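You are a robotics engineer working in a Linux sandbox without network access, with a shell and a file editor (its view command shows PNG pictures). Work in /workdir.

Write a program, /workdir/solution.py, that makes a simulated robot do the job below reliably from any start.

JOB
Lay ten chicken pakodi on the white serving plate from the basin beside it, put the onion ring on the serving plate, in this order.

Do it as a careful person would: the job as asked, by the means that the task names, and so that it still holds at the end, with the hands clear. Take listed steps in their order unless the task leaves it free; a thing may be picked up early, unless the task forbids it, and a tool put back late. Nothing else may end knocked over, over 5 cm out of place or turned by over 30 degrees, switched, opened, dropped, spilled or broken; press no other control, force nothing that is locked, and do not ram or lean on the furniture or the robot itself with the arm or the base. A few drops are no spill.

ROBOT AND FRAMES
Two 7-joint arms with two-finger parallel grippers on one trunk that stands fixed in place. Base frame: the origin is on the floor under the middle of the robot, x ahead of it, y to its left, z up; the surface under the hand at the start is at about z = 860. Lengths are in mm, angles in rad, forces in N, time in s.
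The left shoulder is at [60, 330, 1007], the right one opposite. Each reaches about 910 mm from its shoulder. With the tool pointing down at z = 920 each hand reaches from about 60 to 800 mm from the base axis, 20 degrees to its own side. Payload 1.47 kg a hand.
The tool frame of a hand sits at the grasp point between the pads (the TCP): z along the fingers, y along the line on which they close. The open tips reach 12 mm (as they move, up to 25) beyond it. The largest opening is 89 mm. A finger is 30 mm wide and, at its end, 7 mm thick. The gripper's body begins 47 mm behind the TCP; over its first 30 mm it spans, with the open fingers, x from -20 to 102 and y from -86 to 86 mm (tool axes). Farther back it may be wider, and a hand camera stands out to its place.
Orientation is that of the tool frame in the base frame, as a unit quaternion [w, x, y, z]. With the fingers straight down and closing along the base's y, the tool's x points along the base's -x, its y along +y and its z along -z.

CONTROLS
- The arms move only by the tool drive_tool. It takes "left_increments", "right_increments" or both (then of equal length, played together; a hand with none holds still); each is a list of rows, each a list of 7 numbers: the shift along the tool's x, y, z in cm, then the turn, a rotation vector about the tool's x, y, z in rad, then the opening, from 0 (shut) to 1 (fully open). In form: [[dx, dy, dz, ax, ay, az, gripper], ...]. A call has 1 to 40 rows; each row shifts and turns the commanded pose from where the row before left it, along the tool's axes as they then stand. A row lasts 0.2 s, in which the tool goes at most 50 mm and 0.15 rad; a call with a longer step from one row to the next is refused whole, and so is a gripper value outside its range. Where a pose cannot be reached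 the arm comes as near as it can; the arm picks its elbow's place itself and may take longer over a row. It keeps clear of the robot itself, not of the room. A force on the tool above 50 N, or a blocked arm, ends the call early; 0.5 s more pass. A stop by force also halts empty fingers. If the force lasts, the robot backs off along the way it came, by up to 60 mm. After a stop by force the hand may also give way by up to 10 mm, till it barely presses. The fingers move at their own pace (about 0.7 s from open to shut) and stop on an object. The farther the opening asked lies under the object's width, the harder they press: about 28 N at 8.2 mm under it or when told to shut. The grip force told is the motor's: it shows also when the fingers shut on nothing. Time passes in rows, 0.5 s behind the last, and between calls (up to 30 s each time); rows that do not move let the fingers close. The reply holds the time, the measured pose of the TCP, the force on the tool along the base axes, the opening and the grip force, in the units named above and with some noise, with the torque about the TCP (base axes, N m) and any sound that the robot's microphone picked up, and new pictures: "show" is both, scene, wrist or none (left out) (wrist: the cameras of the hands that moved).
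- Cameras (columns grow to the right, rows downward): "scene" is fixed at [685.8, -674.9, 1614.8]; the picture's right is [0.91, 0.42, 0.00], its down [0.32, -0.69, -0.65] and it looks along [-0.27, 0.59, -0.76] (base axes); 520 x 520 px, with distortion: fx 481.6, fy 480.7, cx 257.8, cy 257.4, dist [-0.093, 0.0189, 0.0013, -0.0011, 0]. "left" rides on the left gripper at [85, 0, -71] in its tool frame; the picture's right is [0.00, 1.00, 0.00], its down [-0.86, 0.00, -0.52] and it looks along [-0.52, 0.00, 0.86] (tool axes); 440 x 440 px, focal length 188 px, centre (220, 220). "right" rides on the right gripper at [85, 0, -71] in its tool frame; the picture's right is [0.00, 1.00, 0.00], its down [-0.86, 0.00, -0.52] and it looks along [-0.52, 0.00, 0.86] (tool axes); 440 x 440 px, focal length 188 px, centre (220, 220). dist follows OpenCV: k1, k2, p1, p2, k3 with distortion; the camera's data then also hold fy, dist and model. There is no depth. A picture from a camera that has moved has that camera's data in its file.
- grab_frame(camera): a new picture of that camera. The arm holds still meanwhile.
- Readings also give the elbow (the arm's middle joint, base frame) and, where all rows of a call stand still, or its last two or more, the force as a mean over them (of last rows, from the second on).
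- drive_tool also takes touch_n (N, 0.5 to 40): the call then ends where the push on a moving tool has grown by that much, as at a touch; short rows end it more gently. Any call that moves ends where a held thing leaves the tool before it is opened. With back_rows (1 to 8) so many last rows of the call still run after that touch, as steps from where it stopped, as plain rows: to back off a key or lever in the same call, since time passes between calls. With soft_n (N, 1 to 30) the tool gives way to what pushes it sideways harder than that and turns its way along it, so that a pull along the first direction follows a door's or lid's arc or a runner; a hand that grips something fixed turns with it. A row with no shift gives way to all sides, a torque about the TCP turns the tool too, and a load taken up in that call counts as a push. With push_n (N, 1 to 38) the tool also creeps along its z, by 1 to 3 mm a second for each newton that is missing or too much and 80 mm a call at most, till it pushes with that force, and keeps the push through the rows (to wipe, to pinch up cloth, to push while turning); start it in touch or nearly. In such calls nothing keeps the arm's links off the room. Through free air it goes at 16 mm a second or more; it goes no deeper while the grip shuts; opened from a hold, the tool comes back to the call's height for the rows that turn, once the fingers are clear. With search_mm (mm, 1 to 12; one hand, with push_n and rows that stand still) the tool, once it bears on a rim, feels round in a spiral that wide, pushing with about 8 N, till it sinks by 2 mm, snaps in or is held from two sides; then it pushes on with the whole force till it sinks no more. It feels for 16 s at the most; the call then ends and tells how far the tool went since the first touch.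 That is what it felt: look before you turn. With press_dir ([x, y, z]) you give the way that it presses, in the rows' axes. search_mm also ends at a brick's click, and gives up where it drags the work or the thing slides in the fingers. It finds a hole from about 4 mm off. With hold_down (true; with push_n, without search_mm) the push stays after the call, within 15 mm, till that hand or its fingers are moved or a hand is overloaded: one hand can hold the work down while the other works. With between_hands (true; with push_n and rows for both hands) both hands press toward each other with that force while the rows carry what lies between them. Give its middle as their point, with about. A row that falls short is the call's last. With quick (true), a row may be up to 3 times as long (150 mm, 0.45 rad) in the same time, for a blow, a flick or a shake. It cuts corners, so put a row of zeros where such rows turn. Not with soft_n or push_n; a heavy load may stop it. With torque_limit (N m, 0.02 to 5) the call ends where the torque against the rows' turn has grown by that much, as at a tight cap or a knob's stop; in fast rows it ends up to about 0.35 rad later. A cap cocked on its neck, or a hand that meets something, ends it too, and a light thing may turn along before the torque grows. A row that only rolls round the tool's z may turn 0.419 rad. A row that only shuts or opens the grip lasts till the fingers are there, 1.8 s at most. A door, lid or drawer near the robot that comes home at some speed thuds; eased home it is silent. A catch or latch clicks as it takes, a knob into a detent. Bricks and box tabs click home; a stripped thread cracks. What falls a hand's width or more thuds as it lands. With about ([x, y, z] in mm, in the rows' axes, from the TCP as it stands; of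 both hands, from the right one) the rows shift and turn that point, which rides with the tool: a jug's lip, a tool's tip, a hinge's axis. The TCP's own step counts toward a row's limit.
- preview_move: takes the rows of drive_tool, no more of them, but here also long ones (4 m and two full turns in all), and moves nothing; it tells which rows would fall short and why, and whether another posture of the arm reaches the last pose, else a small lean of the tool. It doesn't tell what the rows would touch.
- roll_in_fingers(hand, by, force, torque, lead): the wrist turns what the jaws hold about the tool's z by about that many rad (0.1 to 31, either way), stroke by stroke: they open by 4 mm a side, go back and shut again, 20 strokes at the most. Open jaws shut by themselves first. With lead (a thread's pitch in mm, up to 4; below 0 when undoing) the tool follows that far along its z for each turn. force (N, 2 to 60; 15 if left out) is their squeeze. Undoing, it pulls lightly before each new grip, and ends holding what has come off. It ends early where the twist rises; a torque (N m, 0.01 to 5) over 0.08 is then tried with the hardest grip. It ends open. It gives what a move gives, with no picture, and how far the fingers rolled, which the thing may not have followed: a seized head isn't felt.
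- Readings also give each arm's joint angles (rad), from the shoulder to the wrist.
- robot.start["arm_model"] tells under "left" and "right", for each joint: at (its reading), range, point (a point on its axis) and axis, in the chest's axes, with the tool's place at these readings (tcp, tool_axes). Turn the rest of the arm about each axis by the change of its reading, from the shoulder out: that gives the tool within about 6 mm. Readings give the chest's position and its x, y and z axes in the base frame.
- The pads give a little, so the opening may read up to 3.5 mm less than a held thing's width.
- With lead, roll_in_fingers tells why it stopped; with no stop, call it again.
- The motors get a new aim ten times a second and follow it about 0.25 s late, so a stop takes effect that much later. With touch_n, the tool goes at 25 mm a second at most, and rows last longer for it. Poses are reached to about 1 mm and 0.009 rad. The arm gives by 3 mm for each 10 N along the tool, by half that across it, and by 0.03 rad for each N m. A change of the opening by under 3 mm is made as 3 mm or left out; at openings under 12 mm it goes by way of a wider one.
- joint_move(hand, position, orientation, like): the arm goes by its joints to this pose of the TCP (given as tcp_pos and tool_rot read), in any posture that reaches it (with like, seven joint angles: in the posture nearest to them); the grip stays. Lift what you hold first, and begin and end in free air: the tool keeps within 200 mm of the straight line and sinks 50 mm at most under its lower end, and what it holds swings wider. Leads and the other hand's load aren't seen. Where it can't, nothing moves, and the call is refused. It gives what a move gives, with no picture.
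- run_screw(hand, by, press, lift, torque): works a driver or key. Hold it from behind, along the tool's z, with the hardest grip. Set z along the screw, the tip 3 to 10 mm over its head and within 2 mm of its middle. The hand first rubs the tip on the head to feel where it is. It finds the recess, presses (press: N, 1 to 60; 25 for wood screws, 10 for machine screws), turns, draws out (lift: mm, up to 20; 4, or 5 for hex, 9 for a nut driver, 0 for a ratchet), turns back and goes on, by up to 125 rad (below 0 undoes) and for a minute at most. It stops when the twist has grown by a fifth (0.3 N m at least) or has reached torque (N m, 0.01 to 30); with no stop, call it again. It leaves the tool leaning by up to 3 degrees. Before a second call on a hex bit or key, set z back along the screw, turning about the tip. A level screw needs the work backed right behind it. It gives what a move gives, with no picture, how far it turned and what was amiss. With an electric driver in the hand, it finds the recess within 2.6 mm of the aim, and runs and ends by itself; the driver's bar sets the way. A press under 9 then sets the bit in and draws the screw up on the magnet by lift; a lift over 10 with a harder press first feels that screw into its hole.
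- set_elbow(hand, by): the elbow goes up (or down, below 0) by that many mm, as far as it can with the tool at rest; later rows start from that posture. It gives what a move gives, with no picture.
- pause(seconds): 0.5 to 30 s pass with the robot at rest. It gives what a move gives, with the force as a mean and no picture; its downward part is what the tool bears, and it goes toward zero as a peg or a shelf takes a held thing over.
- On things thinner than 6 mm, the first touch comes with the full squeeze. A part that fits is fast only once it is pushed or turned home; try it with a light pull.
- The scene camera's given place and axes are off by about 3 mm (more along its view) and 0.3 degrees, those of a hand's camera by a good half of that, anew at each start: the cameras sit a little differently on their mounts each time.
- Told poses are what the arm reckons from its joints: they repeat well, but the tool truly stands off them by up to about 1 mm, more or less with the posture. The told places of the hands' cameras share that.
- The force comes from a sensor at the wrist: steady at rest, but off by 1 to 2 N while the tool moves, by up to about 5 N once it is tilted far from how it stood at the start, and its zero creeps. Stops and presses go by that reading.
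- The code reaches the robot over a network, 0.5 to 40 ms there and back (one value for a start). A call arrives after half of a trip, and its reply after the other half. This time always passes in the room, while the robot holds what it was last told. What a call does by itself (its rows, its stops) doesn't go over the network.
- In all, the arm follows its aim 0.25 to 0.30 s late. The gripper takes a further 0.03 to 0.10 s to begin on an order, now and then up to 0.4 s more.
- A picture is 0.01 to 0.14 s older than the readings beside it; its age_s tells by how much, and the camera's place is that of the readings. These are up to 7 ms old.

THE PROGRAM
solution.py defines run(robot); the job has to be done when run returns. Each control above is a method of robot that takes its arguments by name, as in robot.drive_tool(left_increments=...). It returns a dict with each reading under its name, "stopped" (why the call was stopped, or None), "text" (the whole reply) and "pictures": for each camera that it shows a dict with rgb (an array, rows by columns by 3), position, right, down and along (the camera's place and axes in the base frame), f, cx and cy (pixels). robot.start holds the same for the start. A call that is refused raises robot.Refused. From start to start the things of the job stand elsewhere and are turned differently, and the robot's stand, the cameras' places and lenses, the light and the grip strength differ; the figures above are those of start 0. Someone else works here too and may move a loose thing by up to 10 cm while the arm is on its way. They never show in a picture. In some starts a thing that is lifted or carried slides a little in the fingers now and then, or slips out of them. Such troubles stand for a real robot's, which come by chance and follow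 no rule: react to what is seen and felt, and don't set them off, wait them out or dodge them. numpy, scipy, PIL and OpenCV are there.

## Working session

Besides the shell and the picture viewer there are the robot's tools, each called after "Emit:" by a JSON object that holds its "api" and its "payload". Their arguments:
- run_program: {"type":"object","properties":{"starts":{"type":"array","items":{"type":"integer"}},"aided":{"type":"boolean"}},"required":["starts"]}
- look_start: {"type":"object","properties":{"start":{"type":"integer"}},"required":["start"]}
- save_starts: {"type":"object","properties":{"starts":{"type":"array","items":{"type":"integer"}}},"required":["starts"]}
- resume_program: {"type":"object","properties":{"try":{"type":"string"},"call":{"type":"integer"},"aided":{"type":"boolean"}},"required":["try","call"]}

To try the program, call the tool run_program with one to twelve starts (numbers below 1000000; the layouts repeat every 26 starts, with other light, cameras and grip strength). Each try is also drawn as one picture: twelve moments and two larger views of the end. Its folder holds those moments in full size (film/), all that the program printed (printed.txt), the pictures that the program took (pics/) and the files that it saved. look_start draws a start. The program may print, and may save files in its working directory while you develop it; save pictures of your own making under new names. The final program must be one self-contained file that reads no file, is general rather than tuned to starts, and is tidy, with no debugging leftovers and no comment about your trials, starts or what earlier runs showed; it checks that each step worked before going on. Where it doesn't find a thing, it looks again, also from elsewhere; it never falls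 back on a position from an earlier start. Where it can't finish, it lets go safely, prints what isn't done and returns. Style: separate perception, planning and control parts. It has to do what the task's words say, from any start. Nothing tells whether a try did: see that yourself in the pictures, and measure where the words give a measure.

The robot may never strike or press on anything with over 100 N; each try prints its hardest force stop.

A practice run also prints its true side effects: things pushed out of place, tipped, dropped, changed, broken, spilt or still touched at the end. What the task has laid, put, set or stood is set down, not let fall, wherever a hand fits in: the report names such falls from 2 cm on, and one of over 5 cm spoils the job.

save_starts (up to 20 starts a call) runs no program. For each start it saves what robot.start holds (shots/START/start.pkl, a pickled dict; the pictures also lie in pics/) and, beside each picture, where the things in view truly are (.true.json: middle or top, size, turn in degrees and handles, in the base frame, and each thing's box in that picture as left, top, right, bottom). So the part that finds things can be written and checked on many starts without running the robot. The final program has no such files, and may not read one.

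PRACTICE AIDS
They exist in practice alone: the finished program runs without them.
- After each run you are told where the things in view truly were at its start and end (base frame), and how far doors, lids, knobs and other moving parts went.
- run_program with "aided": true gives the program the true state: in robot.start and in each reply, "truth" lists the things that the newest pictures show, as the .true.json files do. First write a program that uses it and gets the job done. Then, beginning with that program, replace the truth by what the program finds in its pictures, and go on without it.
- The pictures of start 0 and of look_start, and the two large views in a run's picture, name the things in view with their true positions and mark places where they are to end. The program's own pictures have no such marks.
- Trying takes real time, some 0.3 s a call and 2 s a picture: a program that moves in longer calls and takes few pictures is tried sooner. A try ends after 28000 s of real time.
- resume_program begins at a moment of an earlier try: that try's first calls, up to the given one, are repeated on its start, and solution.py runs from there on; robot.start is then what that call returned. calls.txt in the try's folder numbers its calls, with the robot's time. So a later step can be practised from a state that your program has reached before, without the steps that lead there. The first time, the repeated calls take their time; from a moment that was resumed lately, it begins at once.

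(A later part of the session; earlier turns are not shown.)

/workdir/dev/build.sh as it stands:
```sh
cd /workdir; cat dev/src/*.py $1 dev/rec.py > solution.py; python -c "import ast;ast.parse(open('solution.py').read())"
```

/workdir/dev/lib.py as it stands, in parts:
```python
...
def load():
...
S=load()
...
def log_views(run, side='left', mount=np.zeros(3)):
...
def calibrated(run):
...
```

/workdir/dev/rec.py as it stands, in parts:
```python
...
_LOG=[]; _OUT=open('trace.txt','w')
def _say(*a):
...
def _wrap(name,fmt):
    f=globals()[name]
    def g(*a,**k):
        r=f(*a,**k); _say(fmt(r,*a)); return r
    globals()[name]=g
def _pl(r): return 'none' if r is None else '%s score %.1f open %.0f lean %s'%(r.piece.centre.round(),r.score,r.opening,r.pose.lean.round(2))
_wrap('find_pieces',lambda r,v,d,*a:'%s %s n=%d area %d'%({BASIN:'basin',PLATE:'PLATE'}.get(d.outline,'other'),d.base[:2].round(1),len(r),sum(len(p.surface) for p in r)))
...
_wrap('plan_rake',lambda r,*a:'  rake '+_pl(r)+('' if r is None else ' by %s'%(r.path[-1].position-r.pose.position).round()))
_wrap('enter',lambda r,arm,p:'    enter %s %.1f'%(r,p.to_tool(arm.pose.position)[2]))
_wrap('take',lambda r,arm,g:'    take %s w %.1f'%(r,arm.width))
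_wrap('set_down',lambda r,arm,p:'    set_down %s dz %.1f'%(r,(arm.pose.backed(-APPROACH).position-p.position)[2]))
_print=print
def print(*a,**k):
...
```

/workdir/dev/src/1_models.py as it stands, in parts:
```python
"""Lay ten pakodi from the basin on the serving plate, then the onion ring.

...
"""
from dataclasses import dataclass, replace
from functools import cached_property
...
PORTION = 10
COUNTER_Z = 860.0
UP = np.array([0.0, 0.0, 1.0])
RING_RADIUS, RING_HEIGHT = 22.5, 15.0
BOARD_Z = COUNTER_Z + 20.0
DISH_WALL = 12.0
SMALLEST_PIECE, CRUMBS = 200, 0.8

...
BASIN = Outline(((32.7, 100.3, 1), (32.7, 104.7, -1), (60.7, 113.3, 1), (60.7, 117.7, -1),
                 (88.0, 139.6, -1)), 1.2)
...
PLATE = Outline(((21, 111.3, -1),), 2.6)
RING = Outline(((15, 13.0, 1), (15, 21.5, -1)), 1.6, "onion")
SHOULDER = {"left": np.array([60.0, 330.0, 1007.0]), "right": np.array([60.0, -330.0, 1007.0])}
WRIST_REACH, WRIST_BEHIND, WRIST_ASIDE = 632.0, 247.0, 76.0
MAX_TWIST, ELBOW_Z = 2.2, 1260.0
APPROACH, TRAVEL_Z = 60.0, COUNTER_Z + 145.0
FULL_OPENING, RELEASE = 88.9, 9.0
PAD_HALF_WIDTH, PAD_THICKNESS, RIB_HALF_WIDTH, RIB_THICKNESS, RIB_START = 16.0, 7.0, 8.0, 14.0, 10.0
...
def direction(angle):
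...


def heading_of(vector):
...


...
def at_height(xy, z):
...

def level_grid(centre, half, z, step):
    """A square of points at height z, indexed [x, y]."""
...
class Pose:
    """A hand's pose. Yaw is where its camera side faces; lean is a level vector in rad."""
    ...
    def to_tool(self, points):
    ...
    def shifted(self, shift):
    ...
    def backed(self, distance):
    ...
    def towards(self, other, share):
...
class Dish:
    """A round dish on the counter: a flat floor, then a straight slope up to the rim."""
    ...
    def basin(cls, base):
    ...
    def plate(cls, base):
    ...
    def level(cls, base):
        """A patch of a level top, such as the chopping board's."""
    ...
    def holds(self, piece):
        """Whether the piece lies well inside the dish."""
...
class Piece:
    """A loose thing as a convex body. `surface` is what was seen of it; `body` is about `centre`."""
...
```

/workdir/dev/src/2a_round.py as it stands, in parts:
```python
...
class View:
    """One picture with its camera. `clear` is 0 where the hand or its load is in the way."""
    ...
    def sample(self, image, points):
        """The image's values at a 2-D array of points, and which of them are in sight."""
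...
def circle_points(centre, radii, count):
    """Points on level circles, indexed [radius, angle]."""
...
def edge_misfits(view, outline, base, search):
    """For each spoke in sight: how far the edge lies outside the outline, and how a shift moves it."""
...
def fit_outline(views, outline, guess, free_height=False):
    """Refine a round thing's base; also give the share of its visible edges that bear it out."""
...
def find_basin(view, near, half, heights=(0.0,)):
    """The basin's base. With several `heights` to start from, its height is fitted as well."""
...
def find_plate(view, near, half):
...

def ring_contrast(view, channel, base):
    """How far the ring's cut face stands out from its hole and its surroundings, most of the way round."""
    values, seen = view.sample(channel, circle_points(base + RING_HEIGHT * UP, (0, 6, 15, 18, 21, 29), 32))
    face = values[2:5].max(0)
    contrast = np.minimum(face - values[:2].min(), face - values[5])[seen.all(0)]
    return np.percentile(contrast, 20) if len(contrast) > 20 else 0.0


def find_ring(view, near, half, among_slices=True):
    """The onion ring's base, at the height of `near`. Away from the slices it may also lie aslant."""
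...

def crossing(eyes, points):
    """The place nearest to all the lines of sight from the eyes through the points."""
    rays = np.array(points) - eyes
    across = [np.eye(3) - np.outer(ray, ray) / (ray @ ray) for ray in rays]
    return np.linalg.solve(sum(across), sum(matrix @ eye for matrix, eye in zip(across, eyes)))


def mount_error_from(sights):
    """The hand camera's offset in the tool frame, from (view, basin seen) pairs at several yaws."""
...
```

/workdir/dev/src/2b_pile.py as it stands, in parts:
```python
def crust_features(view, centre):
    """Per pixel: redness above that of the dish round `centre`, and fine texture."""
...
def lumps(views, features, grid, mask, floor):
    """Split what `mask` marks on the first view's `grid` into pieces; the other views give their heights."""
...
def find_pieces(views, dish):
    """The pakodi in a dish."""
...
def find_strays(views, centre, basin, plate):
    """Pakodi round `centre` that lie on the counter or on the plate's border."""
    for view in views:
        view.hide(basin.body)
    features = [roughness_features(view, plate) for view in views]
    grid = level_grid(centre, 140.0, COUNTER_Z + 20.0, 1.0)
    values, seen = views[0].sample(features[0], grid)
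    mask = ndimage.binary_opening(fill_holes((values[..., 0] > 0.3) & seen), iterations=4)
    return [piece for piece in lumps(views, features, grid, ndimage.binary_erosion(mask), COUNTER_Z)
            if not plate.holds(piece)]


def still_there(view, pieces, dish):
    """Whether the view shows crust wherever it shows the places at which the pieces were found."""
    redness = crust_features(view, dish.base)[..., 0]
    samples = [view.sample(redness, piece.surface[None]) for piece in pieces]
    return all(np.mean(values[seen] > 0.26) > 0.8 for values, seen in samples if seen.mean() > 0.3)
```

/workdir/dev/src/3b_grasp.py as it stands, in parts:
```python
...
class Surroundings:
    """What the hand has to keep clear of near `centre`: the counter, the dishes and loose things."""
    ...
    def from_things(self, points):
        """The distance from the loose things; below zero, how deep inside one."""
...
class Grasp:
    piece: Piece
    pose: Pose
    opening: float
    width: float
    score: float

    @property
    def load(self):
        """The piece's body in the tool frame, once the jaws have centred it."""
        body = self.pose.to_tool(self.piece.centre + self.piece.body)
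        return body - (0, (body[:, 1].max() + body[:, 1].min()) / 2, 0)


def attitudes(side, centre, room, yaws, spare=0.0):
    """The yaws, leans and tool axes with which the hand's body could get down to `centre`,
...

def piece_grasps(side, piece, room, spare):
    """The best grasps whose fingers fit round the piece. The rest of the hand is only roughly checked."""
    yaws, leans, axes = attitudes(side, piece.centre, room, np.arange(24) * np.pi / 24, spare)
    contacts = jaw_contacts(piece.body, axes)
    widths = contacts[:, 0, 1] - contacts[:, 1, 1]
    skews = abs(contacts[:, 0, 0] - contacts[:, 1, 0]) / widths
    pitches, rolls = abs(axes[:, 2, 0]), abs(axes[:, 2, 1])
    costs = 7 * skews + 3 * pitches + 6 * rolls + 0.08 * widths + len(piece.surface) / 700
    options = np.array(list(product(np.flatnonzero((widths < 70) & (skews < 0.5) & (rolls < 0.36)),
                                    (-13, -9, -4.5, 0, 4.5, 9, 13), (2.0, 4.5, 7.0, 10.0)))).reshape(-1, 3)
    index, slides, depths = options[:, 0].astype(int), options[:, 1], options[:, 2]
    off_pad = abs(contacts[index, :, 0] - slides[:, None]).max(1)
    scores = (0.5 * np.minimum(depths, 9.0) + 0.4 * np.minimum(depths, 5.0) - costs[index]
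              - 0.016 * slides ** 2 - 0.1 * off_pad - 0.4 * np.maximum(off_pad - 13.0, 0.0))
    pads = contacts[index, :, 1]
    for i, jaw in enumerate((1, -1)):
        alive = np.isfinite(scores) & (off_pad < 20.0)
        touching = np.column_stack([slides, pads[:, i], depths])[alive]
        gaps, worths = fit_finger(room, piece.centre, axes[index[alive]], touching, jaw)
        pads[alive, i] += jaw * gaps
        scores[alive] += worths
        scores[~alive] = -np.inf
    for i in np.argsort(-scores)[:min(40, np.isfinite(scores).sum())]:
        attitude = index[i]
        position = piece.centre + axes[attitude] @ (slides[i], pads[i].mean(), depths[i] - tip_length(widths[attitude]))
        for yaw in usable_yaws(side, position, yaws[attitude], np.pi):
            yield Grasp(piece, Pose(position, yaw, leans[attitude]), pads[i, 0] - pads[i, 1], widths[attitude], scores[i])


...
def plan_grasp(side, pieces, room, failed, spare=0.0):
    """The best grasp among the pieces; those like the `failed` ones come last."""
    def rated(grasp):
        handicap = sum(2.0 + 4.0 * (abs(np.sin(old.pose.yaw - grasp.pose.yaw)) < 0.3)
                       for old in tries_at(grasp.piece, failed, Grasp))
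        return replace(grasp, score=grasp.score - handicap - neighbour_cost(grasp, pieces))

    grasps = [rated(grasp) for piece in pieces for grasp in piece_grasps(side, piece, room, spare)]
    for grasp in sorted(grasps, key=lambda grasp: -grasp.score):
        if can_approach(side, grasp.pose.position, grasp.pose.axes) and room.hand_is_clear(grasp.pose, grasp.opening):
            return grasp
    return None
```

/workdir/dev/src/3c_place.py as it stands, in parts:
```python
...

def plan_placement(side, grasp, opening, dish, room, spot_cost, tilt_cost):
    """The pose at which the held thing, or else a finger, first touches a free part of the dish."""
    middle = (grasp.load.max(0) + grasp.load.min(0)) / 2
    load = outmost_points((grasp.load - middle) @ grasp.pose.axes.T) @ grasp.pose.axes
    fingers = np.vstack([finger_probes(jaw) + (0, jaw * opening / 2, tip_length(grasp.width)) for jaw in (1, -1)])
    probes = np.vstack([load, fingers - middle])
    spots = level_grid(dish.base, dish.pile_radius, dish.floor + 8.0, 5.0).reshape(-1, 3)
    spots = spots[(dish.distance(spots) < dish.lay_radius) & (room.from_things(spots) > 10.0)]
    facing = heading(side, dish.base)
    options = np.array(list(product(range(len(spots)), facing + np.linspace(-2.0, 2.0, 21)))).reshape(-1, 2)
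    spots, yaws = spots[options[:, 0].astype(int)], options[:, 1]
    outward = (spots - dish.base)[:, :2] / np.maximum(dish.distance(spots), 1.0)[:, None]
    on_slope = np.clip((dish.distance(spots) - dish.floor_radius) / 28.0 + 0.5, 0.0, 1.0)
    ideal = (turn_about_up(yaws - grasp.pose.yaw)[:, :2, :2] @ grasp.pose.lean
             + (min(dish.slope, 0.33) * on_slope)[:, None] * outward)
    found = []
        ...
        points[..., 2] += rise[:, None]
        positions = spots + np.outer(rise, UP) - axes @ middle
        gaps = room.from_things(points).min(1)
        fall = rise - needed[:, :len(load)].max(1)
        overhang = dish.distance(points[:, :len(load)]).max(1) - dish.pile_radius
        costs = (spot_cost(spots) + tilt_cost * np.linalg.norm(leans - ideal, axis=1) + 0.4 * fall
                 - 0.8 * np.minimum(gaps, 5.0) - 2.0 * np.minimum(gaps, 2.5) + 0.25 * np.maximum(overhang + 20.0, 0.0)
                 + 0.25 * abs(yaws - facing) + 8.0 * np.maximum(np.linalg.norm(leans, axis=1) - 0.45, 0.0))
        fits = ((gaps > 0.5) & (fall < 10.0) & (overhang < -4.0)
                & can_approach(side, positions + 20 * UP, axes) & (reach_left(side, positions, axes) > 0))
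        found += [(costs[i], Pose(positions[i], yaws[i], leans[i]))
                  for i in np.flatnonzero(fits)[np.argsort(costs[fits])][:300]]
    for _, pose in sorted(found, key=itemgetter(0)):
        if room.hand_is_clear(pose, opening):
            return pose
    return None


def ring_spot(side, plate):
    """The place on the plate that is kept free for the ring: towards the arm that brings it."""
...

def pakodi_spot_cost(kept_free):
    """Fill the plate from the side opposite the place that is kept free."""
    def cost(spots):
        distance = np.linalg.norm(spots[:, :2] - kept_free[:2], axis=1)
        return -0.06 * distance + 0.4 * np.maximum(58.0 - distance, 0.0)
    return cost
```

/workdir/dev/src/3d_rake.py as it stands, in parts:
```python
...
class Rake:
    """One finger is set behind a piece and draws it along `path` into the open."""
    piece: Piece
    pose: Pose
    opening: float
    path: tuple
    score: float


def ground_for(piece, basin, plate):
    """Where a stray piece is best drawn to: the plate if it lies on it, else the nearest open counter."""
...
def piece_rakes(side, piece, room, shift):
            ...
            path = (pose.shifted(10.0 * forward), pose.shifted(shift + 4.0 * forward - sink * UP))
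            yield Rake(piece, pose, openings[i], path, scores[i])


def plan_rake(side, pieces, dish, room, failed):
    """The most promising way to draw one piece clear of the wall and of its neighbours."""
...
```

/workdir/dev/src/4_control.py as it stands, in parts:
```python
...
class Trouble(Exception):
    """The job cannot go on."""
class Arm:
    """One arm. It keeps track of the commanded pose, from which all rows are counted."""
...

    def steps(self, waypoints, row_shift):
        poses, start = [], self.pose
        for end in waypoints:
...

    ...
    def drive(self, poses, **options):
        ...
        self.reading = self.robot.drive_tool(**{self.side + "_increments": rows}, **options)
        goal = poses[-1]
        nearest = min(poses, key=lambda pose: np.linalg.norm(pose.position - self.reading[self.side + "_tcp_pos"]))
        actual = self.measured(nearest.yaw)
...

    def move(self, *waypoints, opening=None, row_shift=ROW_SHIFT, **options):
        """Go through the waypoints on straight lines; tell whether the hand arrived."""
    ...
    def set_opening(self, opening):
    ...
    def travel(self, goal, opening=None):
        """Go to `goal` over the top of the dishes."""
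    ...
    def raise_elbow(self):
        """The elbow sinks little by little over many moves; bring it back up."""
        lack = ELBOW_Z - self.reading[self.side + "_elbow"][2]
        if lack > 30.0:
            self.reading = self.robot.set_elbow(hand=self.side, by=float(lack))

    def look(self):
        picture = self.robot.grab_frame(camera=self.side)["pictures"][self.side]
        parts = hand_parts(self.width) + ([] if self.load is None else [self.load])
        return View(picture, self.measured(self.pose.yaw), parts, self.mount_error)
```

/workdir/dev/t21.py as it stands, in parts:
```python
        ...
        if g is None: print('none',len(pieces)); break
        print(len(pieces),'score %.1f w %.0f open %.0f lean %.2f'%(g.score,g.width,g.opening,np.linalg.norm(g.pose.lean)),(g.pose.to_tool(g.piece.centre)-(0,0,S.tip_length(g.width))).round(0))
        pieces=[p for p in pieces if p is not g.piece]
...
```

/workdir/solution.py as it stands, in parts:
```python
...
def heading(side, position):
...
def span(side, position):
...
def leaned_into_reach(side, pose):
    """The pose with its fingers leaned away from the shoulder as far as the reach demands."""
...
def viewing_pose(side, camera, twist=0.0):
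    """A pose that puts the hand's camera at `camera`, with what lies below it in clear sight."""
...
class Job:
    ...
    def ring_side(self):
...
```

```bash
cd /workdir && python - <<'E'
p='dev/src/2a_round.py'; s=open(p).read()
s=s.replace('''def ring_contrast(''','''def find_dish(view, dish, half):
    return (find_basin if dish.outline is BASIN else find_plate)(view, dish.base, half)


def has_moved(view, dish):
    """Whether the view shows that the dish is no longer where it was found."""
    if len(edge_misfits(view, dish.outline, dish.base, 5.2)[0]) < 25:
        return False
    base, support = fit_outline([view], dish.outline, dish.base)
    return support < 0.4 or np.linalg.norm(base - dish.base) > 4.0


def ring_contrast(''')
s=s.replace('''def crossing(eyes, points):
    """The place nearest to all the lines of sight from the eyes through the points."""
    rays = np.array(points) - eyes
    across = [np.eye(3) - np.outer(ray, ray) / (ray @ ray) for ray in rays]
    return np.linalg.solve(sum(across), sum(matrix @ eye for matrix, eye in zip(across, eyes)))
''','''def ring_from(sights):
    """The ring's base from (view, ring seen) pairs: where their lines of sight cross. None if they miss."""
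    eyes = np.array([view.position for view, _ in sights])
    rays = np.array([seen for _, seen in sights]) + RING_HEIGHT * UP - eyes
    across = np.array([np.eye(3) - np.outer(ray, ray) / (ray @ ray) for ray in rays])
    top = np.linalg.solve(across.sum(0), (across @ eyes[..., None]).sum(0)[:, 0])
    misses = np.linalg.norm(across @ (top - eyes)[..., None], axis=1)
    if misses.max() > 4.0 or not COUNTER_Z < top[2] < COUNTER_Z + 70.0:
        return None
    return at_height(top, max(top[2] - RING_HEIGHT, COUNTER_Z))


def slices_near(view, ring):
    """Points over the other bits of onion round the ring."""
    face = view.sample(view.pink, circle_points(ring + RING_HEIGHT * UP, (15, 18), 32))[0]
    grid = level_grid(ring, 100.0, ring[2] + 12.0, 1.0)
    pink, seen = view.sample(view.pink, grid)
    onion = ndimage.binary_opening(seen & (pink > np.median(face) - 0.1), iterations=2)
    return grid[onion & (np.linalg.norm(grid - ring, axis=-1) > RING_RADIUS + 12.0)]
''')
open(p,'w').write(s)

p='dev/src/2b_pile.py'; s=open(p).read()
s=s.replace('grid = level_grid(centre, 140.0, COUNTER_Z + 20.0, 1.0)','grid = level_grid(centre, 160.0, COUNTER_Z + 20.0, 1.0)')
s=s.replace('''    return [piece for piece in lumps(views, features, grid, ndimage.binary_erosion(mask), COUNTER_Z)
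            if not plate.holds(piece)]
''','''    between = (basin.base + plate.base) / 2
    return [piece for piece in lumps(views, features, grid, ndimage.binary_erosion(mask), COUNTER_Z)
            if not plate.holds(piece) and len(piece.surface) < LARGEST_PIECE
            and (plate.distance(piece.centre) < plate.radius + 50.0 or np.linalg.norm(piece.centre - between) < 150.0)]
''')
open(p,'w').write(s)
p='dev/src/1_models.py'; s=open(p).read()
s=s.replace('SMALLEST_PIECE, CRUMBS = 200, 0.8','SMALLEST_PIECE, LARGEST_PIECE, CRUMBS = 200, 3500, 0.8')
open(p,'w').write(s)

p='dev/src/3b_grasp.py'; s=open(p).read()
s=s.replace('def piece_grasps(side, piece, room, spare):\n    """The best grasps','def piece_grasps(side, piece, room, spare, count):\n    """The best `count` grasps')
s=s.replace('[:min(40, np.isfinite(scores).sum())]','[:min(count, np.isfinite(scores).sum())]')
s=s.replace('piece_grasps(side, piece, room, spare)]','piece_grasps(side, piece, room, spare, 480 // len(pieces))]')
open(p,'w').write(s)

p='dev/src/3c_place.py'; s=open(p).read()
a=s.index('def plan_placement'); b=s.index('    middle = (grasp.load')
s=s[:a]+'''def plan_placement(side, grasp, opening, dish, room, spot_cost, tilt_cost, failed):
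    """The pose at which the held thing, or else a finger, first touches a free part of the dish.

    On a crowded dish it may brush a neighbour. Poses like the `failed` ones are left out.
    """
'''+s[b:]
s=s.replace('room.from_things(spots) > 10.0','room.from_things(spots) > 6.0').replace('fits = ((gaps > 0.5)','fits = ((gaps > -8.0)')
s=s.replace('''        found += [''','''        for old in failed:
            fits &= (np.linalg.norm(positions - old.position, axis=1) > 15.0) | (abs(yaws - old.yaw) > 0.7)
        found += [''')
s=s.replace('''def pakodi_spot_cost(kept_free):
    """Fill the plate from the side opposite the place that is kept free."""
    def cost(spots):
        distance = np.linalg.norm(spots[:, :2] - kept_free[:2], axis=1)
        return -0.06 * distance + 0.4 * np.maximum(58.0 - distance, 0.0)
    return cost
''','''def ring_side(ring, plate):
    """The arm that has the least to stretch for the ring and the plate, and at any rate reaches the ring."""
    def stretch(side):
        return span(side, ring) > FARTHEST_GRASP, max(span(side, ring), span(side, ring_spot(side, plate)))
    return min(SHOULDER, key=stretch)


def away_from(kept_free):
    """A cost for spots that fills the plate from the side opposite the place that is kept free."""
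    def cost(spots):
        distance = np.linalg.norm(spots[:, :2] - kept_free[:2], axis=1)
        return -0.06 * distance + 0.4 * np.maximum(58.0 - distance, 0.0)
    return cost


def towards_middle(dish):
    return lambda spots: 0.05 * dish.distance(spots)
''')
open(p,'w').write(s)
p='dev/src/1_models.py'; s=open(p).read()
s=s.replace('MAX_TWIST, ELBOW_Z = 2.2, 1260.0','FARTHEST_GRASP, MAX_TWIST, ELBOW_Z = 840.0, 2.2, 1260.0')
open(p,'w').write(s)

p='dev/src/3d_rake.py'; s=open(p).read()
s=s.replace('''    """One finger is set behind a piece and draws it along `path` into the open."""''','''    """One finger is set behind a piece, `hooked` below its top, and draws it along `path` into the open."""''')
s=s.replace('''    path: tuple
    score''','''    hooked: float
    path: tuple
    score''').replace('Rake(piece, pose, openings[i], path, scores[i])','Rake(piece, pose, openings[i], hooked[i], path, scores[i])').replace('[:12]:','[:30]:')
open(p,'w').write(s)

p='dev/src/4_control.py'; s=open(p).read()
a=s.index('    @property\n    def grip_force'); b=s.index('    def steps')
s=s[:a]+'''    @property
    def holding(self):
        return self.load is not None

    def stopped_by(self, cause):
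        return cause in (self.reading["stopped"] or "")

'''+s[b:]
s=s.replace('''        goal = poses[-1]
''','''        if self.width < 10.0 or self.stopped_by("left the tool"):
            self.load = None
        goal = poses[-1]
''')
s=s.replace('''        if lack > 30.0:
            self.reading = self.robot.set_elbow(hand=self.side, by=float(lack))''','''        if lack > 60.0:
            with suppress(self.robot.Refused):
                self.reading = self.robot.set_elbow(hand=self.side, by=float(lack))''')
s=s.replace("([] if self.load is None else [self.load])","([self.load] if self.holding else [])")
open(p,'w').write(s)
p='dev/src/1_models.py'; s=open(p).read()
s=s.replace('from dataclasses','from contextlib import suppress\nfrom dataclasses')
open(p,'w').write(s)
E
cat > dev/src/4b_skills.py <<'E'
def enter(arm, pose):
    """Slide the fingers in from the pose's approach, feeling their way; tell how far short they stop.

    Where a tip lands on the flank of a piece, a small circle of the hand shoulders that piece aside.
    """
    def lack():
        return -pose.to_tool(arm.pose.position)[2]

    if arm.move(pose.backed(32.0), touch_n=3.0):
        arm.move(pose, row_shift=2.5, touch_n=3.5)
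        for _ in range(2):
            if DEEP_ENOUGH < lack() < 18.0:
                here = pose.backed(lack() + 0.5)
                circle = [here.shifted(pose.axes @ (x, y, 0)) for x, y in ((0, 4), (3, 0), (0, -4), (-3, 0), (0, 0))]
                arm.move(*circle, row_shift=2.5, touch_n=7.0)
                arm.move(here, pose, row_shift=2.0, touch_n=3.5)
    return max(lack(), 0.0)


def withdraw(arm, distance):
    """Back out along the fingers."""
    arm.move(leaned_into_reach(arm.side, arm.pose.backed(max(distance, 0.0))), row_shift=14.0)


def take(arm, grasp):
    """Grip the piece and lift it; tell whether it was gripped. The hand is at the grasp's approach."""
    lack = enter(arm, grasp.pose)
    if lack < DEEP_ENOUGH:
        arm.set_opening(0.0)
        if 0.55 * grasp.width < arm.width < grasp.width + 6.0:
            arm.load = grasp.load
        else:
            arm.set_opening(grasp.opening)
    gripped = arm.holding
    withdraw(arm, APPROACH - lack)
    return gripped


def rake(arm, plan):
    """Draw a piece into the open. The hand is at the rake's approach."""
    lack = enter(arm, plan.pose)
    if lack < max(plan.hooked - 4.0, DEEP_ENOUGH):
        arm.move(*(pose.backed(lack) for pose in plan.path), row_shift=3.0, touch_n=6.0)
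        arm.move(arm.pose.towards(plan.pose, 0.1))
    withdraw(arm, APPROACH - lack)


def set_down(arm, pose, highest):
    """Lower the load and let go once it touches, at most `highest` over the pose; tell whether it did."""
    if arm.move(pose.shifted(14.0 * UP), row_shift=4.0, touch_n=1.5):
        arm.move(pose.shifted(-14.0 * UP), row_shift=1.0, touch_n=1.5)
    height = arm.pose.position[2] - pose.position[2]
    rests = arm.holding and height < (highest if arm.stopped_by("force") else -10.0)
    if rests:
        arm.set_opening(arm.width + RELEASE)
        arm.load = None
    withdraw(arm, APPROACH)
    return rests


E
sed -i 's/^FULL_OPENING, RELEASE = 88.9, 9.0/FULL_OPENING, RELEASE, DEEP_ENOUGH = 88.9, 9.0, 3.5/' dev/src/1_models.py
cat > dev/src/5_job.py <<'E'
# ----------------------------------------------------------------------------
# The job
# ----------------------------------------------------------------------------

PARKING = {"left": np.array([290.0, 380.0, 1150.0]), "right": np.array([290.0, -380.0, 1150.0])}
WORK_MIDDLE, WORK_HALF = np.array([540.0, 0.0]), 600.0
VIEW_Z = COUNTER_Z + 206.0
GOOD_GRASP = 6.5


class Lookout:
    """Moves the working hand's camera about and keeps what is known of the things."""

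    def __init__(self, robot):
        self.robot = robot
        self.arms = {side: Arm(robot, side) for side in SHOULDER}
        self.arm = self.arms["left"]
        self.basin = self.plate = None
        self.in_basin, self.on_plate = [], []

    def park(self, arm):
        arm.travel(Pose(PARKING[arm.side], 0.0, np.zeros(2)))

    def work_with(self, side):
        """Make this arm the working one; the other stands aside."""
        self.arm = self.arms[side]
        self.park(self.arms["right" if side == "left" else "left"])

    def look_from(self, camera, twist=0.0):
        arm = self.arm
        go = arm.travel if arm.pose.position[2] < TRAVEL_Z - 35.0 else arm.move
        go(viewing_pose(arm.side, camera, twist), opening=None if arm.holding else FULL_OPENING)
        return arm.look()

    def views_of(self, centre, count):
        """Views from straight over `centre`, then from beside that place."""
        away = heading(self.arm.side, centre)
        for angle, offset in ((0.0, 0.0), (2.1, 40.0), (-2.1, 40.0), (0.0, 40.0))[:count]:
            yield self.look_from(at_height(centre[:2] + offset * direction(away + angle), VIEW_Z))

    def scene_view(self):
        return View(self.robot.grab_frame(camera="scene")["pictures"]["scene"])

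    def overviews(self):
        """Ever more views of the counter, each with the middle and half width of the square to search."""
        yield self.scene_view(), WORK_MIDDLE, WORK_HALF
        self.park(self.arm)
        yield self.scene_view(), WORK_MIDDLE, WORK_HALF
        for x, y in product((620.0, 480.0), (-400.0, -200.0, 0.0, 200.0, 400.0)):
            if span(self.arm.side, (x, y)) < FARTHEST_GRASP:
                yield self.look_from(np.array([x, y, VIEW_Z + 70.0])), np.array([x, y]), 170.0

    def seek(self, name, finder):
        for view, near, half in self.overviews():
            place = finder(view, near, half)
            if place is not None:
                return place
        raise Trouble(f"the {name} is not to be seen")

    def seek_dish(self, outline):
        if outline is BASIN:
            return Dish.basin(self.seek("basin", find_basin))
        return Dish.plate(self.seek("serving plate", find_plate))

    def calibrate(self):
        """Learn how the hand's camera sits, by looking at the basin with the hand turned three ways."""
        for _ in range(4):
            sights = []
            for twist in (-1.4, 1.4, 0.0):
                view = self.look_from(at_height(self.basin.base, VIEW_Z + 40.0), twist)
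                base = find_basin(view, self.basin.base, 130.0, (-4.0, 0.0, 4.0))
                self.basin = self.seek_dish(BASIN) if base is None else Dish.basin(base)
                if base is None or (sights and np.linalg.norm(base - sights[0][1]) > 14.0):
                    break
                sights.append((view, base))
            else:
                self.arm.mount_error = self.arm.mount_error + mount_error_from(sights)
                return

    def survey(self, dish, count):
        """The dish where it now stands, and views of it between which it has not moved."""
        for _ in range(5):
            views = []
            for view in self.views_of(dish.base, count):
                if not views:
                    base, aimed_at = find_dish(view, dish, 130.0), dish.base
                    dish = self.seek_dish(dish.outline) if base is None else replace(dish, base=base)
                    if base is None or np.linalg.norm(base - aimed_at) > 25.0:
                        break
                elif has_moved(view, dish):
                    break
                views.append(view)
            else:
                return replace(dish, base=fit_outline(views, dish.outline, dish.base)[0]), views
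        raise Trouble("a dish cannot be made out clearly")

    def survey_basin(self):
        self.basin, views = self.survey(self.basin, 4)
        self.in_basin = find_pieces(views, self.basin)

    def survey_plate(self):
        self.plate, views = self.survey(self.plate, 3)
        self.on_plate = find_pieces(views, self.plate)

    def strays_at(self, place):
        """The stray pakodi near `place`, seen from far enough out to look under the basin's rim."""
        outwards = direction(heading_of(place - self.basin.base))
        centre = self.basin.base[:2] + max(self.basin.distance(place), self.basin.radius + 60.0) * outwards
        return find_strays(list(self.views_of(centre, 3)), centre, self.basin, self.plate)

    def seek_stray(self):
        """Where a pakodi lies that is in neither dish; None if there is none."""
        towards_basin = heading_of(self.basin.base - self.plate.base)
        for turn in (0.0, 1.25, -1.25, 2.5, -2.5):
            strays = self.strays_at(self.plate.base + at_height(80.0 * direction(towards_basin + turn), 0.0))
            if strays:
                return max(strays, key=lambda piece: len(piece.surface)).centre
        return None

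    def ring_in(self, view, near, half):
        in_dishes = any(dish.distance(near) < dish.radius + 40.0 for dish in (self.plate, self.basin))
        return find_ring(view, near, half, among_slices=not in_dishes)

    def seek_ring(self, likely):
        """Roughly where the ring is; the `likely` places are looked at first."""
        for place in likely:
            found = self.ring_in(next(self.views_of(place, 1)), at_height(place, BOARD_Z - 8.0), 150.0)
            if found is not None:
                return found
        return self.seek("onion ring", lambda view, near, half: find_ring(view, at_height(near, BOARD_Z), half))

    def survey_ring(self, near):
        """The ring's base and the other onion round it; None unless views from over `near` agree on it."""
        sights = [(view, self.ring_in(view, near, 30.0)) for view in self.views_of(near, 4)]
        sights = [(view, seen) for view, seen in sights if seen is not None]
        base = ring_from(sights) if len(sights) > 1 else None
        return None if base is None else (base, slices_near(sights[0][0], base))

    def room(self, centre, covers=(), grounds=()):
        covers = [piece.cover for piece in self.in_basin + self.on_plate] + list(covers)
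        return Surroundings([self.basin, self.plate, *grounds], centre, covers)


class Job:
    """The steps of the job, each checked before the next."""

    def __init__(self, robot):
        self.world = Lookout(robot)
        self.undone = ["ten pakodi on the plate", "the onion ring on the plate"]
        self.ring = self.held = None
        self.served, self.served_area, self.totals = 0, 0, []
        self.failed = []

    @property
    def arm(self):
        return self.world.arm

    def prepare(self):
        world = self.world
        world.work_with("left")
        world.basin, world.plate = world.seek_dish(BASIN), world.seek_dish(PLATE)
        self.ring = find_ring(world.scene_view(), at_height(WORK_MIDDLE, BOARD_Z), WORK_HALF)
        world.calibrate()

    def attempt(self, plan, still_right):
        """Carry out a grasp or a rake if the view from its approach is still right; tell whether it gripped."""
        arm = self.arm
        self.failed.append(plan)
        if not (arm.travel(plan.pose.backed(APPROACH), opening=plan.opening) and still_right(arm.look())):
            return False
        if isinstance(plan, Rake):
            rake(arm, plan)
            return False
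        if not take(arm, plan):
            return False
        self.held, self.failed = plan, self.failed[-8:-1]
        return True

    def plan_for(self, pieces, ground, room, tries):
        """A good grasp, or else a rake that prepares one. The more tries have failed, the less will do."""
        self.arm.raise_elbow()
        grasp = plan_grasp(self.arm.side, pieces, room, self.failed)
        if grasp is not None and grasp.score > GOOD_GRASP - max(tries - 1, 0):
            return grasp
        return plan_rake(self.arm.side, pieces, ground, room, self.failed) or grasp

    def take_from_basin(self):
        world = self.world
        for tries in range(16):
            world.survey_basin()
            self.totals.append(len(world.in_basin) + len(world.on_plate))
            plan = self.plan_for(world.in_basin, world.basin, world.room(world.basin.base), tries)
            if plan and self.attempt(plan, lambda view: still_there(view, world.in_basin, world.basin)):
                return
        raise Trouble("no further pakodi can be taken from the basin")

    def take_from_plate(self):
        world = self.world
        for _ in range(5):
            world.survey_plate()
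            plan = plan_grasp(self.arm.side, world.on_plate, world.room(world.plate.base), self.failed)
            if plan and self.attempt(plan, lambda view: still_there(view, world.on_plate, world.plate)):
                return
        raise Trouble("the plate holds a pakodi too many")

    def take_stray(self):
        """Pick up a pakodi that has come to lie outside the dishes; tell whether one was gripped."""
        world = self.world
        place = world.seek_stray()
        for tries in range(0 if place is None else 7):
            strays = world.strays_at(place)
            if not strays:
                return False
            piece = min(strays, key=lambda piece: np.linalg.norm(piece.centre - place))
            place = piece.centre
            world.on_plate = [other for other in world.on_plate if world.plate.holds(other)]
            room = world.room(place, [stray.cover for stray in strays])
            plan = self.plan_for([piece], ground_for(piece, world.basin, world.plate), room, tries + 3)
            if plan and self.attempt(plan, lambda view: not has_moved(view, world.plate)):
                return True
            world.survey_plate()
        if place is not None:
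            self.undone.append("picking up a pakodi that fell")
        return False

    def lay(self, on_plate, spot_cost, tilt_cost):
        """Set the held thing down on the plate or in the basin; tell whether it was laid and not lost."""
        world, arm, failed = self.world, self.arm, []
        for tries in range(6):
            dish = world.plate if on_plate else world.basin
            pose = arm.holding and plan_placement(arm.side, self.held, arm.width + RELEASE, dish,
                                                  world.room(dish.base), spot_cost(dish), tilt_cost, failed)
            if not pose:
                break
            if not arm.travel(pose.shifted(50.0 * UP)):
                failed.append(pose)
            elif not has_moved(arm.look(), dish):
                if set_down(arm, pose, 16.0 + 8.0 * len(failed)):
                    return True
                failed.append(pose)
            elif tries:
                failed.append(pose)
            if arm.holding:
                (world.survey_plate if on_plate else world.survey_basin)()
        return False

    def pakodi_spot_cost(self, plate):
        return away_from(ring_spot("right" if self.ring is None else ring_side(self.ring, plate), plate))

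    def check_plate(self):
        """Count a piece more or less if the area of crust on the plate has changed; tell that change."""
        world = self.world
        world.survey_plate()
        area = sum(len(piece.surface) for piece in world.on_plate if world.plate.holds(piece))
        change = int(np.clip((area - self.served_area) / (1.5 * SMALLEST_PIECE), -1, 1))
        self.served, self.served_area = self.served + change, area
        return change

    def recount(self):
        """Set the running count against the pieces seen on the plate and those gone from the basin."""
        world = self.world
        world.survey_basin()
        gone = int(np.median(self.totals)) - len(world.in_basin)
        self.served = int(np.median([self.served, sum(map(world.plate.holds, world.on_plate)), gone]))

    def serve_pakodi(self):
        world = self.world
        self.check_plate()
        self.served, astray = len(world.on_plate), False
        for _ in range(3 * PORTION):
            if not (astray and self.take_stray()):
                if self.served >= PORTION:
                    self.recount()
                if self.served == PORTION:
                    return self.undone.pop(0)
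                (self.take_from_basin if self.served < PORTION else self.take_from_plate)()
            wanted = self.served < PORTION
            laid = self.lay(True, self.pakodi_spot_cost, 8.0) if wanted else self.lay(False, towards_middle, 8.0)
            if self.arm.holding:
                raise Trouble("there is no place to lay a pakodi")
            change = self.check_plate()
            astray = (change < 1 if wanted else not laid) or not all(map(world.plate.holds, world.on_plate))
        raise Trouble("the pakodi do not stay on the plate")

    def take_ring(self, base, slices, tries):
        world, arm = self.world, self.arm
        ring = Piece.ring(base)
        on_board = all(dish.distance(base) > dish.radius for dish in (world.plate, world.basin))
        if world.basin.holds(ring):
            world.survey_basin()
        room = world.room(base, [ring.cover] + [slices] * (on_board and tries < 3), [Dish.level(base)] * on_board)
        spare = span(arm.side, ring_spot(arm.side, world.plate)) - span(arm.side, base) - 15.0
        grasp = (plan_grasp(arm.side, [ring], room, self.failed, max(spare, 0.0))
                 or plan_grasp(arm.side, [ring], room, self.failed))

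        def still_right(view):
            seen = world.ring_in(view, base, 12.0)
            return tries > 2 if seen is None else np.linalg.norm(seen - base) < 5.0

        return grasp is not None and self.attempt(grasp, still_right)

    def serve_ring(self):
        world = self.world
        likely, laid, on_plate = [] if self.ring is None else [self.ring], False, False
        for tries in range(12):
            side = ring_side(likely[0], world.plate) if likely else "right"
            if side != self.arm.side and not laid:
                world.work_with(side)
                if not self.arm.mount_error.any():
                    world.calibrate()
            near = world.seek_ring(likely)
            found = world.survey_ring(near)
            likely = [near, world.plate.base, world.basin.base]
            if found is None:
                continue
            on_plate = world.plate.holds(Piece.ring(found[0]))
            if on_plate and (laid or tries > 6):
                break
            laid = False
            if ring_side(near, world.plate) == side and self.take_ring(*found, tries):
                laid = self.lay(True, towards_middle, 25.0)
                if self.arm.holding:
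                    self.lay(False, towards_middle, 25.0)
                likely = [at_height(self.arm.pose.position, BOARD_Z)] + likely[1:] + [near]
                on_plate = False
                self.check_plate()
        if not on_plate:
            raise Trouble("the onion ring cannot be brought to the plate")
        self.undone.remove("the onion ring on the plate")

    def leave(self):
        """Set down whatever is still held, and take the hand away."""
        world, arm = self.world, self.arm
        with suppress(Trouble):
            if arm.holding:
                self.lay(False, towards_middle, 8.0)
        if arm.holding:
            over_basin = Pose(at_height(world.basin.base, COUNTER_Z + 45.0), heading(arm.side, world.basin.base), np.zeros(2))
            over_basin = leaned_into_reach(arm.side, over_basin)
            arm.travel(over_basin.shifted(50.0 * UP))
            set_down(arm, over_basin, 50.0)
        world.park(arm)


def run(robot):
    job = Job(robot)
    try:
        job.prepare()
        job.serve_pakodi()
        job.serve_ring()
    except (Trouble, robot.Refused) as trouble:
        print("Stopped:", trouble)
    with suppress(robot.Refused):
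        job.leave()
    if job.undone:
        print("Not done:", "; ".join(job.undone))
E
python - <<'E'
p='/workdir/dev/rec.py'; s=open(p).read()
s=s.replace("_wrap('enter',lambda r,arm,p:'    enter %s %.1f'%(r,p.to_tool(arm.pose.position)[2]))","_wrap('enter',lambda r,arm,p:'    enter lack %.1f%s'%(r,' WIGGLED' if any(e[1].get('touch_n')==7.0 for e in _LOG[-3:]) else ''))")
s=s.replace("lambda r,arm,p:'    set_down","lambda r,arm,p,h:'    set_down")
s=s.replace("    def g(*a,**k):\n        r=f(*a,**k); _say(fmt(r,*a)); return r","    def g(*a,**k):\n        r=f(*a,**k); t=fmt(r,*a)\n        if t: _say(t)\n        return r")
s=s.replace("_print=print","""_wrap('has_moved',lambda r,v,d:r and '  HAS MOVED %s'%(fit_outline([v],d.outline,d.base),))
_wrap('still_there',lambda r,*a:(not r) and '  NOT STILL THERE')
_wrap('find_dish',lambda r,v,d,h:(r is None or np.linalg.norm(r-d.base)>12) and '  DISH AT %s'%(r,))
_wrap('find_strays',lambda r,*a:'  strays %s'%[(p.centre.round().tolist(),len(p.surface)) for p in r])
_wrap('ring_from',lambda r,s:'  ring %s from %d'%(r if r is None else r.round(1),len(s)))
_wrap('find_ring',lambda r,*a:r is None and '  NO RING')
_wrap('mount_error_from',lambda r,*a:'mount %s'%r.round(1))
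_wrap('plan_placement',lambda r,side,g,o,d,*a:'  place '+('NONE' if r is None else 'r %.0f yaw %.1f lean %s'%(d.distance(r.position),r.yaw,r.lean.round(2))))
def _wm(cls,name,fmt):
    f=getattr(cls,name)
    def g(s,*a,**k):
        r=f(s,*a,**k); t=fmt(r,s,*a)
        if t: _say(t)
        return r
    setattr(cls,name,g)
_wm(Job,'check_plate',lambda r,s:'== served %d (%+d) t=%.0f'%(s.served,r,s.arm.reading['clock']))
_wm(Job,'recount',lambda r,s:'== recount %d totals %s'%(s.served,s.totals))
_wm(Arm,'drive',lambda r,s,poses:(not r and not s.reading['stopped']) and '    !! FELL SHORT %s by %s: %s'%(s.side,(s.pose.position-poses[-1].position).round(),s.reading['text'][:160]))
_print=print""")
open(p,'w').write(s)
E
sh dev/build.sh && python -m pyflakes solution.py 2>/dev/null | head; cat > dev/t24.py <<'E'
import sys; sys.path.insert(0,'/workdir/dev')
from lib import *
# hover checks on old logs
for run in ('012_start19','013_start0'):
    V,log,b,m,s=calibrated(run); out=[]
    for i,v in enumerate(V):
        nxt=log[v.call+1][1] if v.call+1<len(log) else {}
        if nxt.get('touch_n')==3.0 or v.call==54:
            vs=V[i-4:i]; base=S.find_basin(vs[0],b,130)
            if base is None or np.linalg.norm(vs[0].position[:2]-base[:2])>40: continue
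            D=S.Dish.basin(S.fit_outline(vs,S.BASIN,base)[0]); ps=S.find_pieces(vs,D)
            red=S.crust_features(v,D.base)[...,0]; fr=[np.mean(x[sn]>.26) for x,sn in (v.sample(red,p.surface[None]) for p in ps) if sn.mean()>.3]
            f,sup=S.fit_outline([v],S.BASIN,D.base)
            out.append('%d:n%d %.2f s%.2f d%.1f'%(v.call,len(ps),min(fr),sup,np.linalg.norm(f-D.base)))
    print(run,' | '.join(out))
E
python dev/t24.py
```

```text
012_start19 23:n12 0.94 s0.82 d0.7 | 38:n12 0.88 s0.74 d0.7 | 64:n11 0.92 s0.65 d0.9 | 79:n11 0.91 s0.69 d0.4 | 105:n10 0.91 s0.92 d0.4 | 120:n10 0.95 s0.93 d0.4 | 146:n9 0.95 s0.88 d0.2 | 161:n9 0.83 s0.67 d1.0 | 187:n8 0.91 s0.69 d0.8 | 202:n8 0.76 s0.81 d1.2 | 215:n8 0.90 s0.67 d0.3 | 236:n7 0.91 s0.58 d0.7 | 251:n7 0.89 s0.80 d0.8 | 277:n6 0.85 s0.25 d1.2 | 292:n6 0.93 s0.55 d0.1 | 326:n5 0.91 s0.55 d0.7 | 341:n5 0.82 s0.62 d0.5 | 367:n4 0.95 s0.74 d1.3 | 382:n4 0.95 s0.76 d0.7
013_start0 24:n12 0.80 s0.84 d0.1 | 38:n12 0.95 s0.97 d0.3 | 54:n12 0.86 s0.89 d0.4 | 65:n12 0.90 s0.76 d0.2 | 81:n12 0.84 s0.79 d0.2 | 98:n11 0.91 s0.85 d0.7 | 115:n10 0.83 s0.89 d0.1 | 129:n10 0.88 s0.77 d0.0 | 142:n10 0.85 s0.79 d0.2 | 155:n10 0.73 s0.86 d0.3 | 170:n10 0.87 s0.77 d0.2
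```

```bash
cd /workdir && sed -i 's/np.mean(values\[seen\] > 0.26) > 0.8 for/np.mean(values[seen] > 0.26) > 0.6 for/' dev/src/2b_pile.py && sed -i 's/return support < 0.4 or/return support < 0.3 or/' dev/src/2a_round.py && sh dev/build.sh && cat > dev/dry.py <<'E'
# smoke test of the job code on recorded replies (not physical)
import sys; sys.path.insert(0,'/workdir/dev')
from lib import *
V,log,b,m,s=calibrated('012_start19')
st=log[0][2]
class R:
    start=st; Refused=KeyError
j=S.Job(R()); w=j.world
w.basin=S.Dish.basin([595,119.5]); w.plate=S.Dish.plate([619,398.4])
G=lambda *c:[v for v in V if v.call in c]
w.on_plate=S.find_pieces(G(353,355,357),w.plate); w.in_basin=S.find_pieces(G(359,361,363,365),w.basin)
import time; t=time.time()
g=S.plan_grasp('left',w.in_basin,w.room(w.basin.base),[]); print(g.score,time.time()-t)
j.ring=np.array([487,-233,880.])
p=S.plan_placement('left',g,g.width+9,w.plate,w.room(w.plate.base),j.pakodi_spot_cost(w.plate),8.,[]); print(p,time.time()-t)
print(S.plan_placement('left',g,g.width+9,w.basin,w.room(w.basin.base),S.towards_middle(w.basin),8.,[p]))
V,log,b,m,s=calibrated('013_start0'); VR,_=log_views('013_start0','right')
vs=[v for v in VR if v.call in (217,219,221)]; near=np.array([547,-422,872.])
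base=S.ring_from([(v,S.find_ring(v,near,30)) for v in vs]); sl=S.slices_near(vs[0],base); print(base,len(sl),sl.mean(0) if len(sl) else '')
# ring plans for all layouts
for s in range(26):
    st=pickle.load(open(f'/workdir/shots/{s}/start.pkl','rb')); v=S.View(st['pictures']['scene'])
    B=S.Dish.basin(S.find_basin(v,(540,0),600)); P=S.Dish.plate(S.find_plate(v,(540,0),600)); r=S.find_ring(v,np.array([540,0,880.]),600)
    side=S.ring_side(r,P); ring=S.Piece.ring(r)
    room=S.Surroundings([B,P,S.Dish.level(r)],r,[ring.cover]); spare=S.span(side,S.ring_spot(side,P))-S.span(side,r)-15
    g=S.plan_grasp(side,[ring],room,[],max(spare,0))
    p=g and S.plan_placement(side,g,52,P,S.Surroundings([B,P],P.base,[]),lambda x:.1*np.linalg.norm(x-S.ring_spot(side,P),axis=1),25.,[])
    print(s,side,g and '%.1f lean %.2f'%(g.score,np.linalg.norm(g.pose.lean)),p and 'lean %.2f'%np.linalg.norm(p.lean),end=' | ')
E
python dev/dry.py
```

```text
5.379509597899887 0.9136061668395996
Pose(position=array([564.99601657, 423.36431435, 898.4087737 ]), yaw=np.float64(-1.878243889567738), lean=array([-0.21821464,  0.17292481])) 1.4712767601013184
Pose(position=array([608.90958093, 114.02716489, 894.32543522]), yaw=np.float64(-0.3748539825299542), lean=array([0., 0.]))
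[ 548.16053784 -421.55269372  877.90167466] 1582 [ 627.89694744 -366.41489346  889.90167466]
0 right 8.1 lean 0.13 lean 0.15 | 1 right 6.3 lean 0.26 lean 0.38 | 2 left 6.3 lean 0.26 lean 0.26 | 3 right 4.5 lean 0.40 lean 0.48 | 4 right 8.2 lean 0.13 lean 0.15 | 5 left 6.4 lean 0.26 lean 0.26 | 6 left 4.6 lean 0.40 lean 0.40 | 7 right 6.4 lean 0.26 lean 0.26 | 8 left 4.6 lean 0.40 lean 0.40 | 9 left 4.1 lean 0.53 lean 0.48 | 10 right 4.6 lean 0.40 lean 0.40 | 11 right 6.3 lean 0.26 lean 0.38 | 12 left 6.4 lean 0.26 lean 0.26 | 13 left 3.6 lean 0.53 lean 0.48 | 14 left 6.3 lean 0.26 lean 0.26 | 15 right 6.3 lean 0.26 lean 0.38 | 16 left 3.7 lean 0.95 lean 0.73 | 17 left 3.9 lean 0.53 lean 0.48 | 18 right 4.7 lean 0.40 lean 0.48 | 19 left 8.2 lean 0.13 lean 0.13 | 20 left 6.4 lean 0.26 lean 0.26 | 21 left 8.1 lean 0.13 lean 0.13 | 22 left 4.7 lean 0.40 lean 0.40 | 23 left 4.6 lean 0.40 lean 0.40 | 24 left 4.6 lean 0.40 lean 0.40 | 25 left 4.6 lean 0.40 lean 0.40 | 
```

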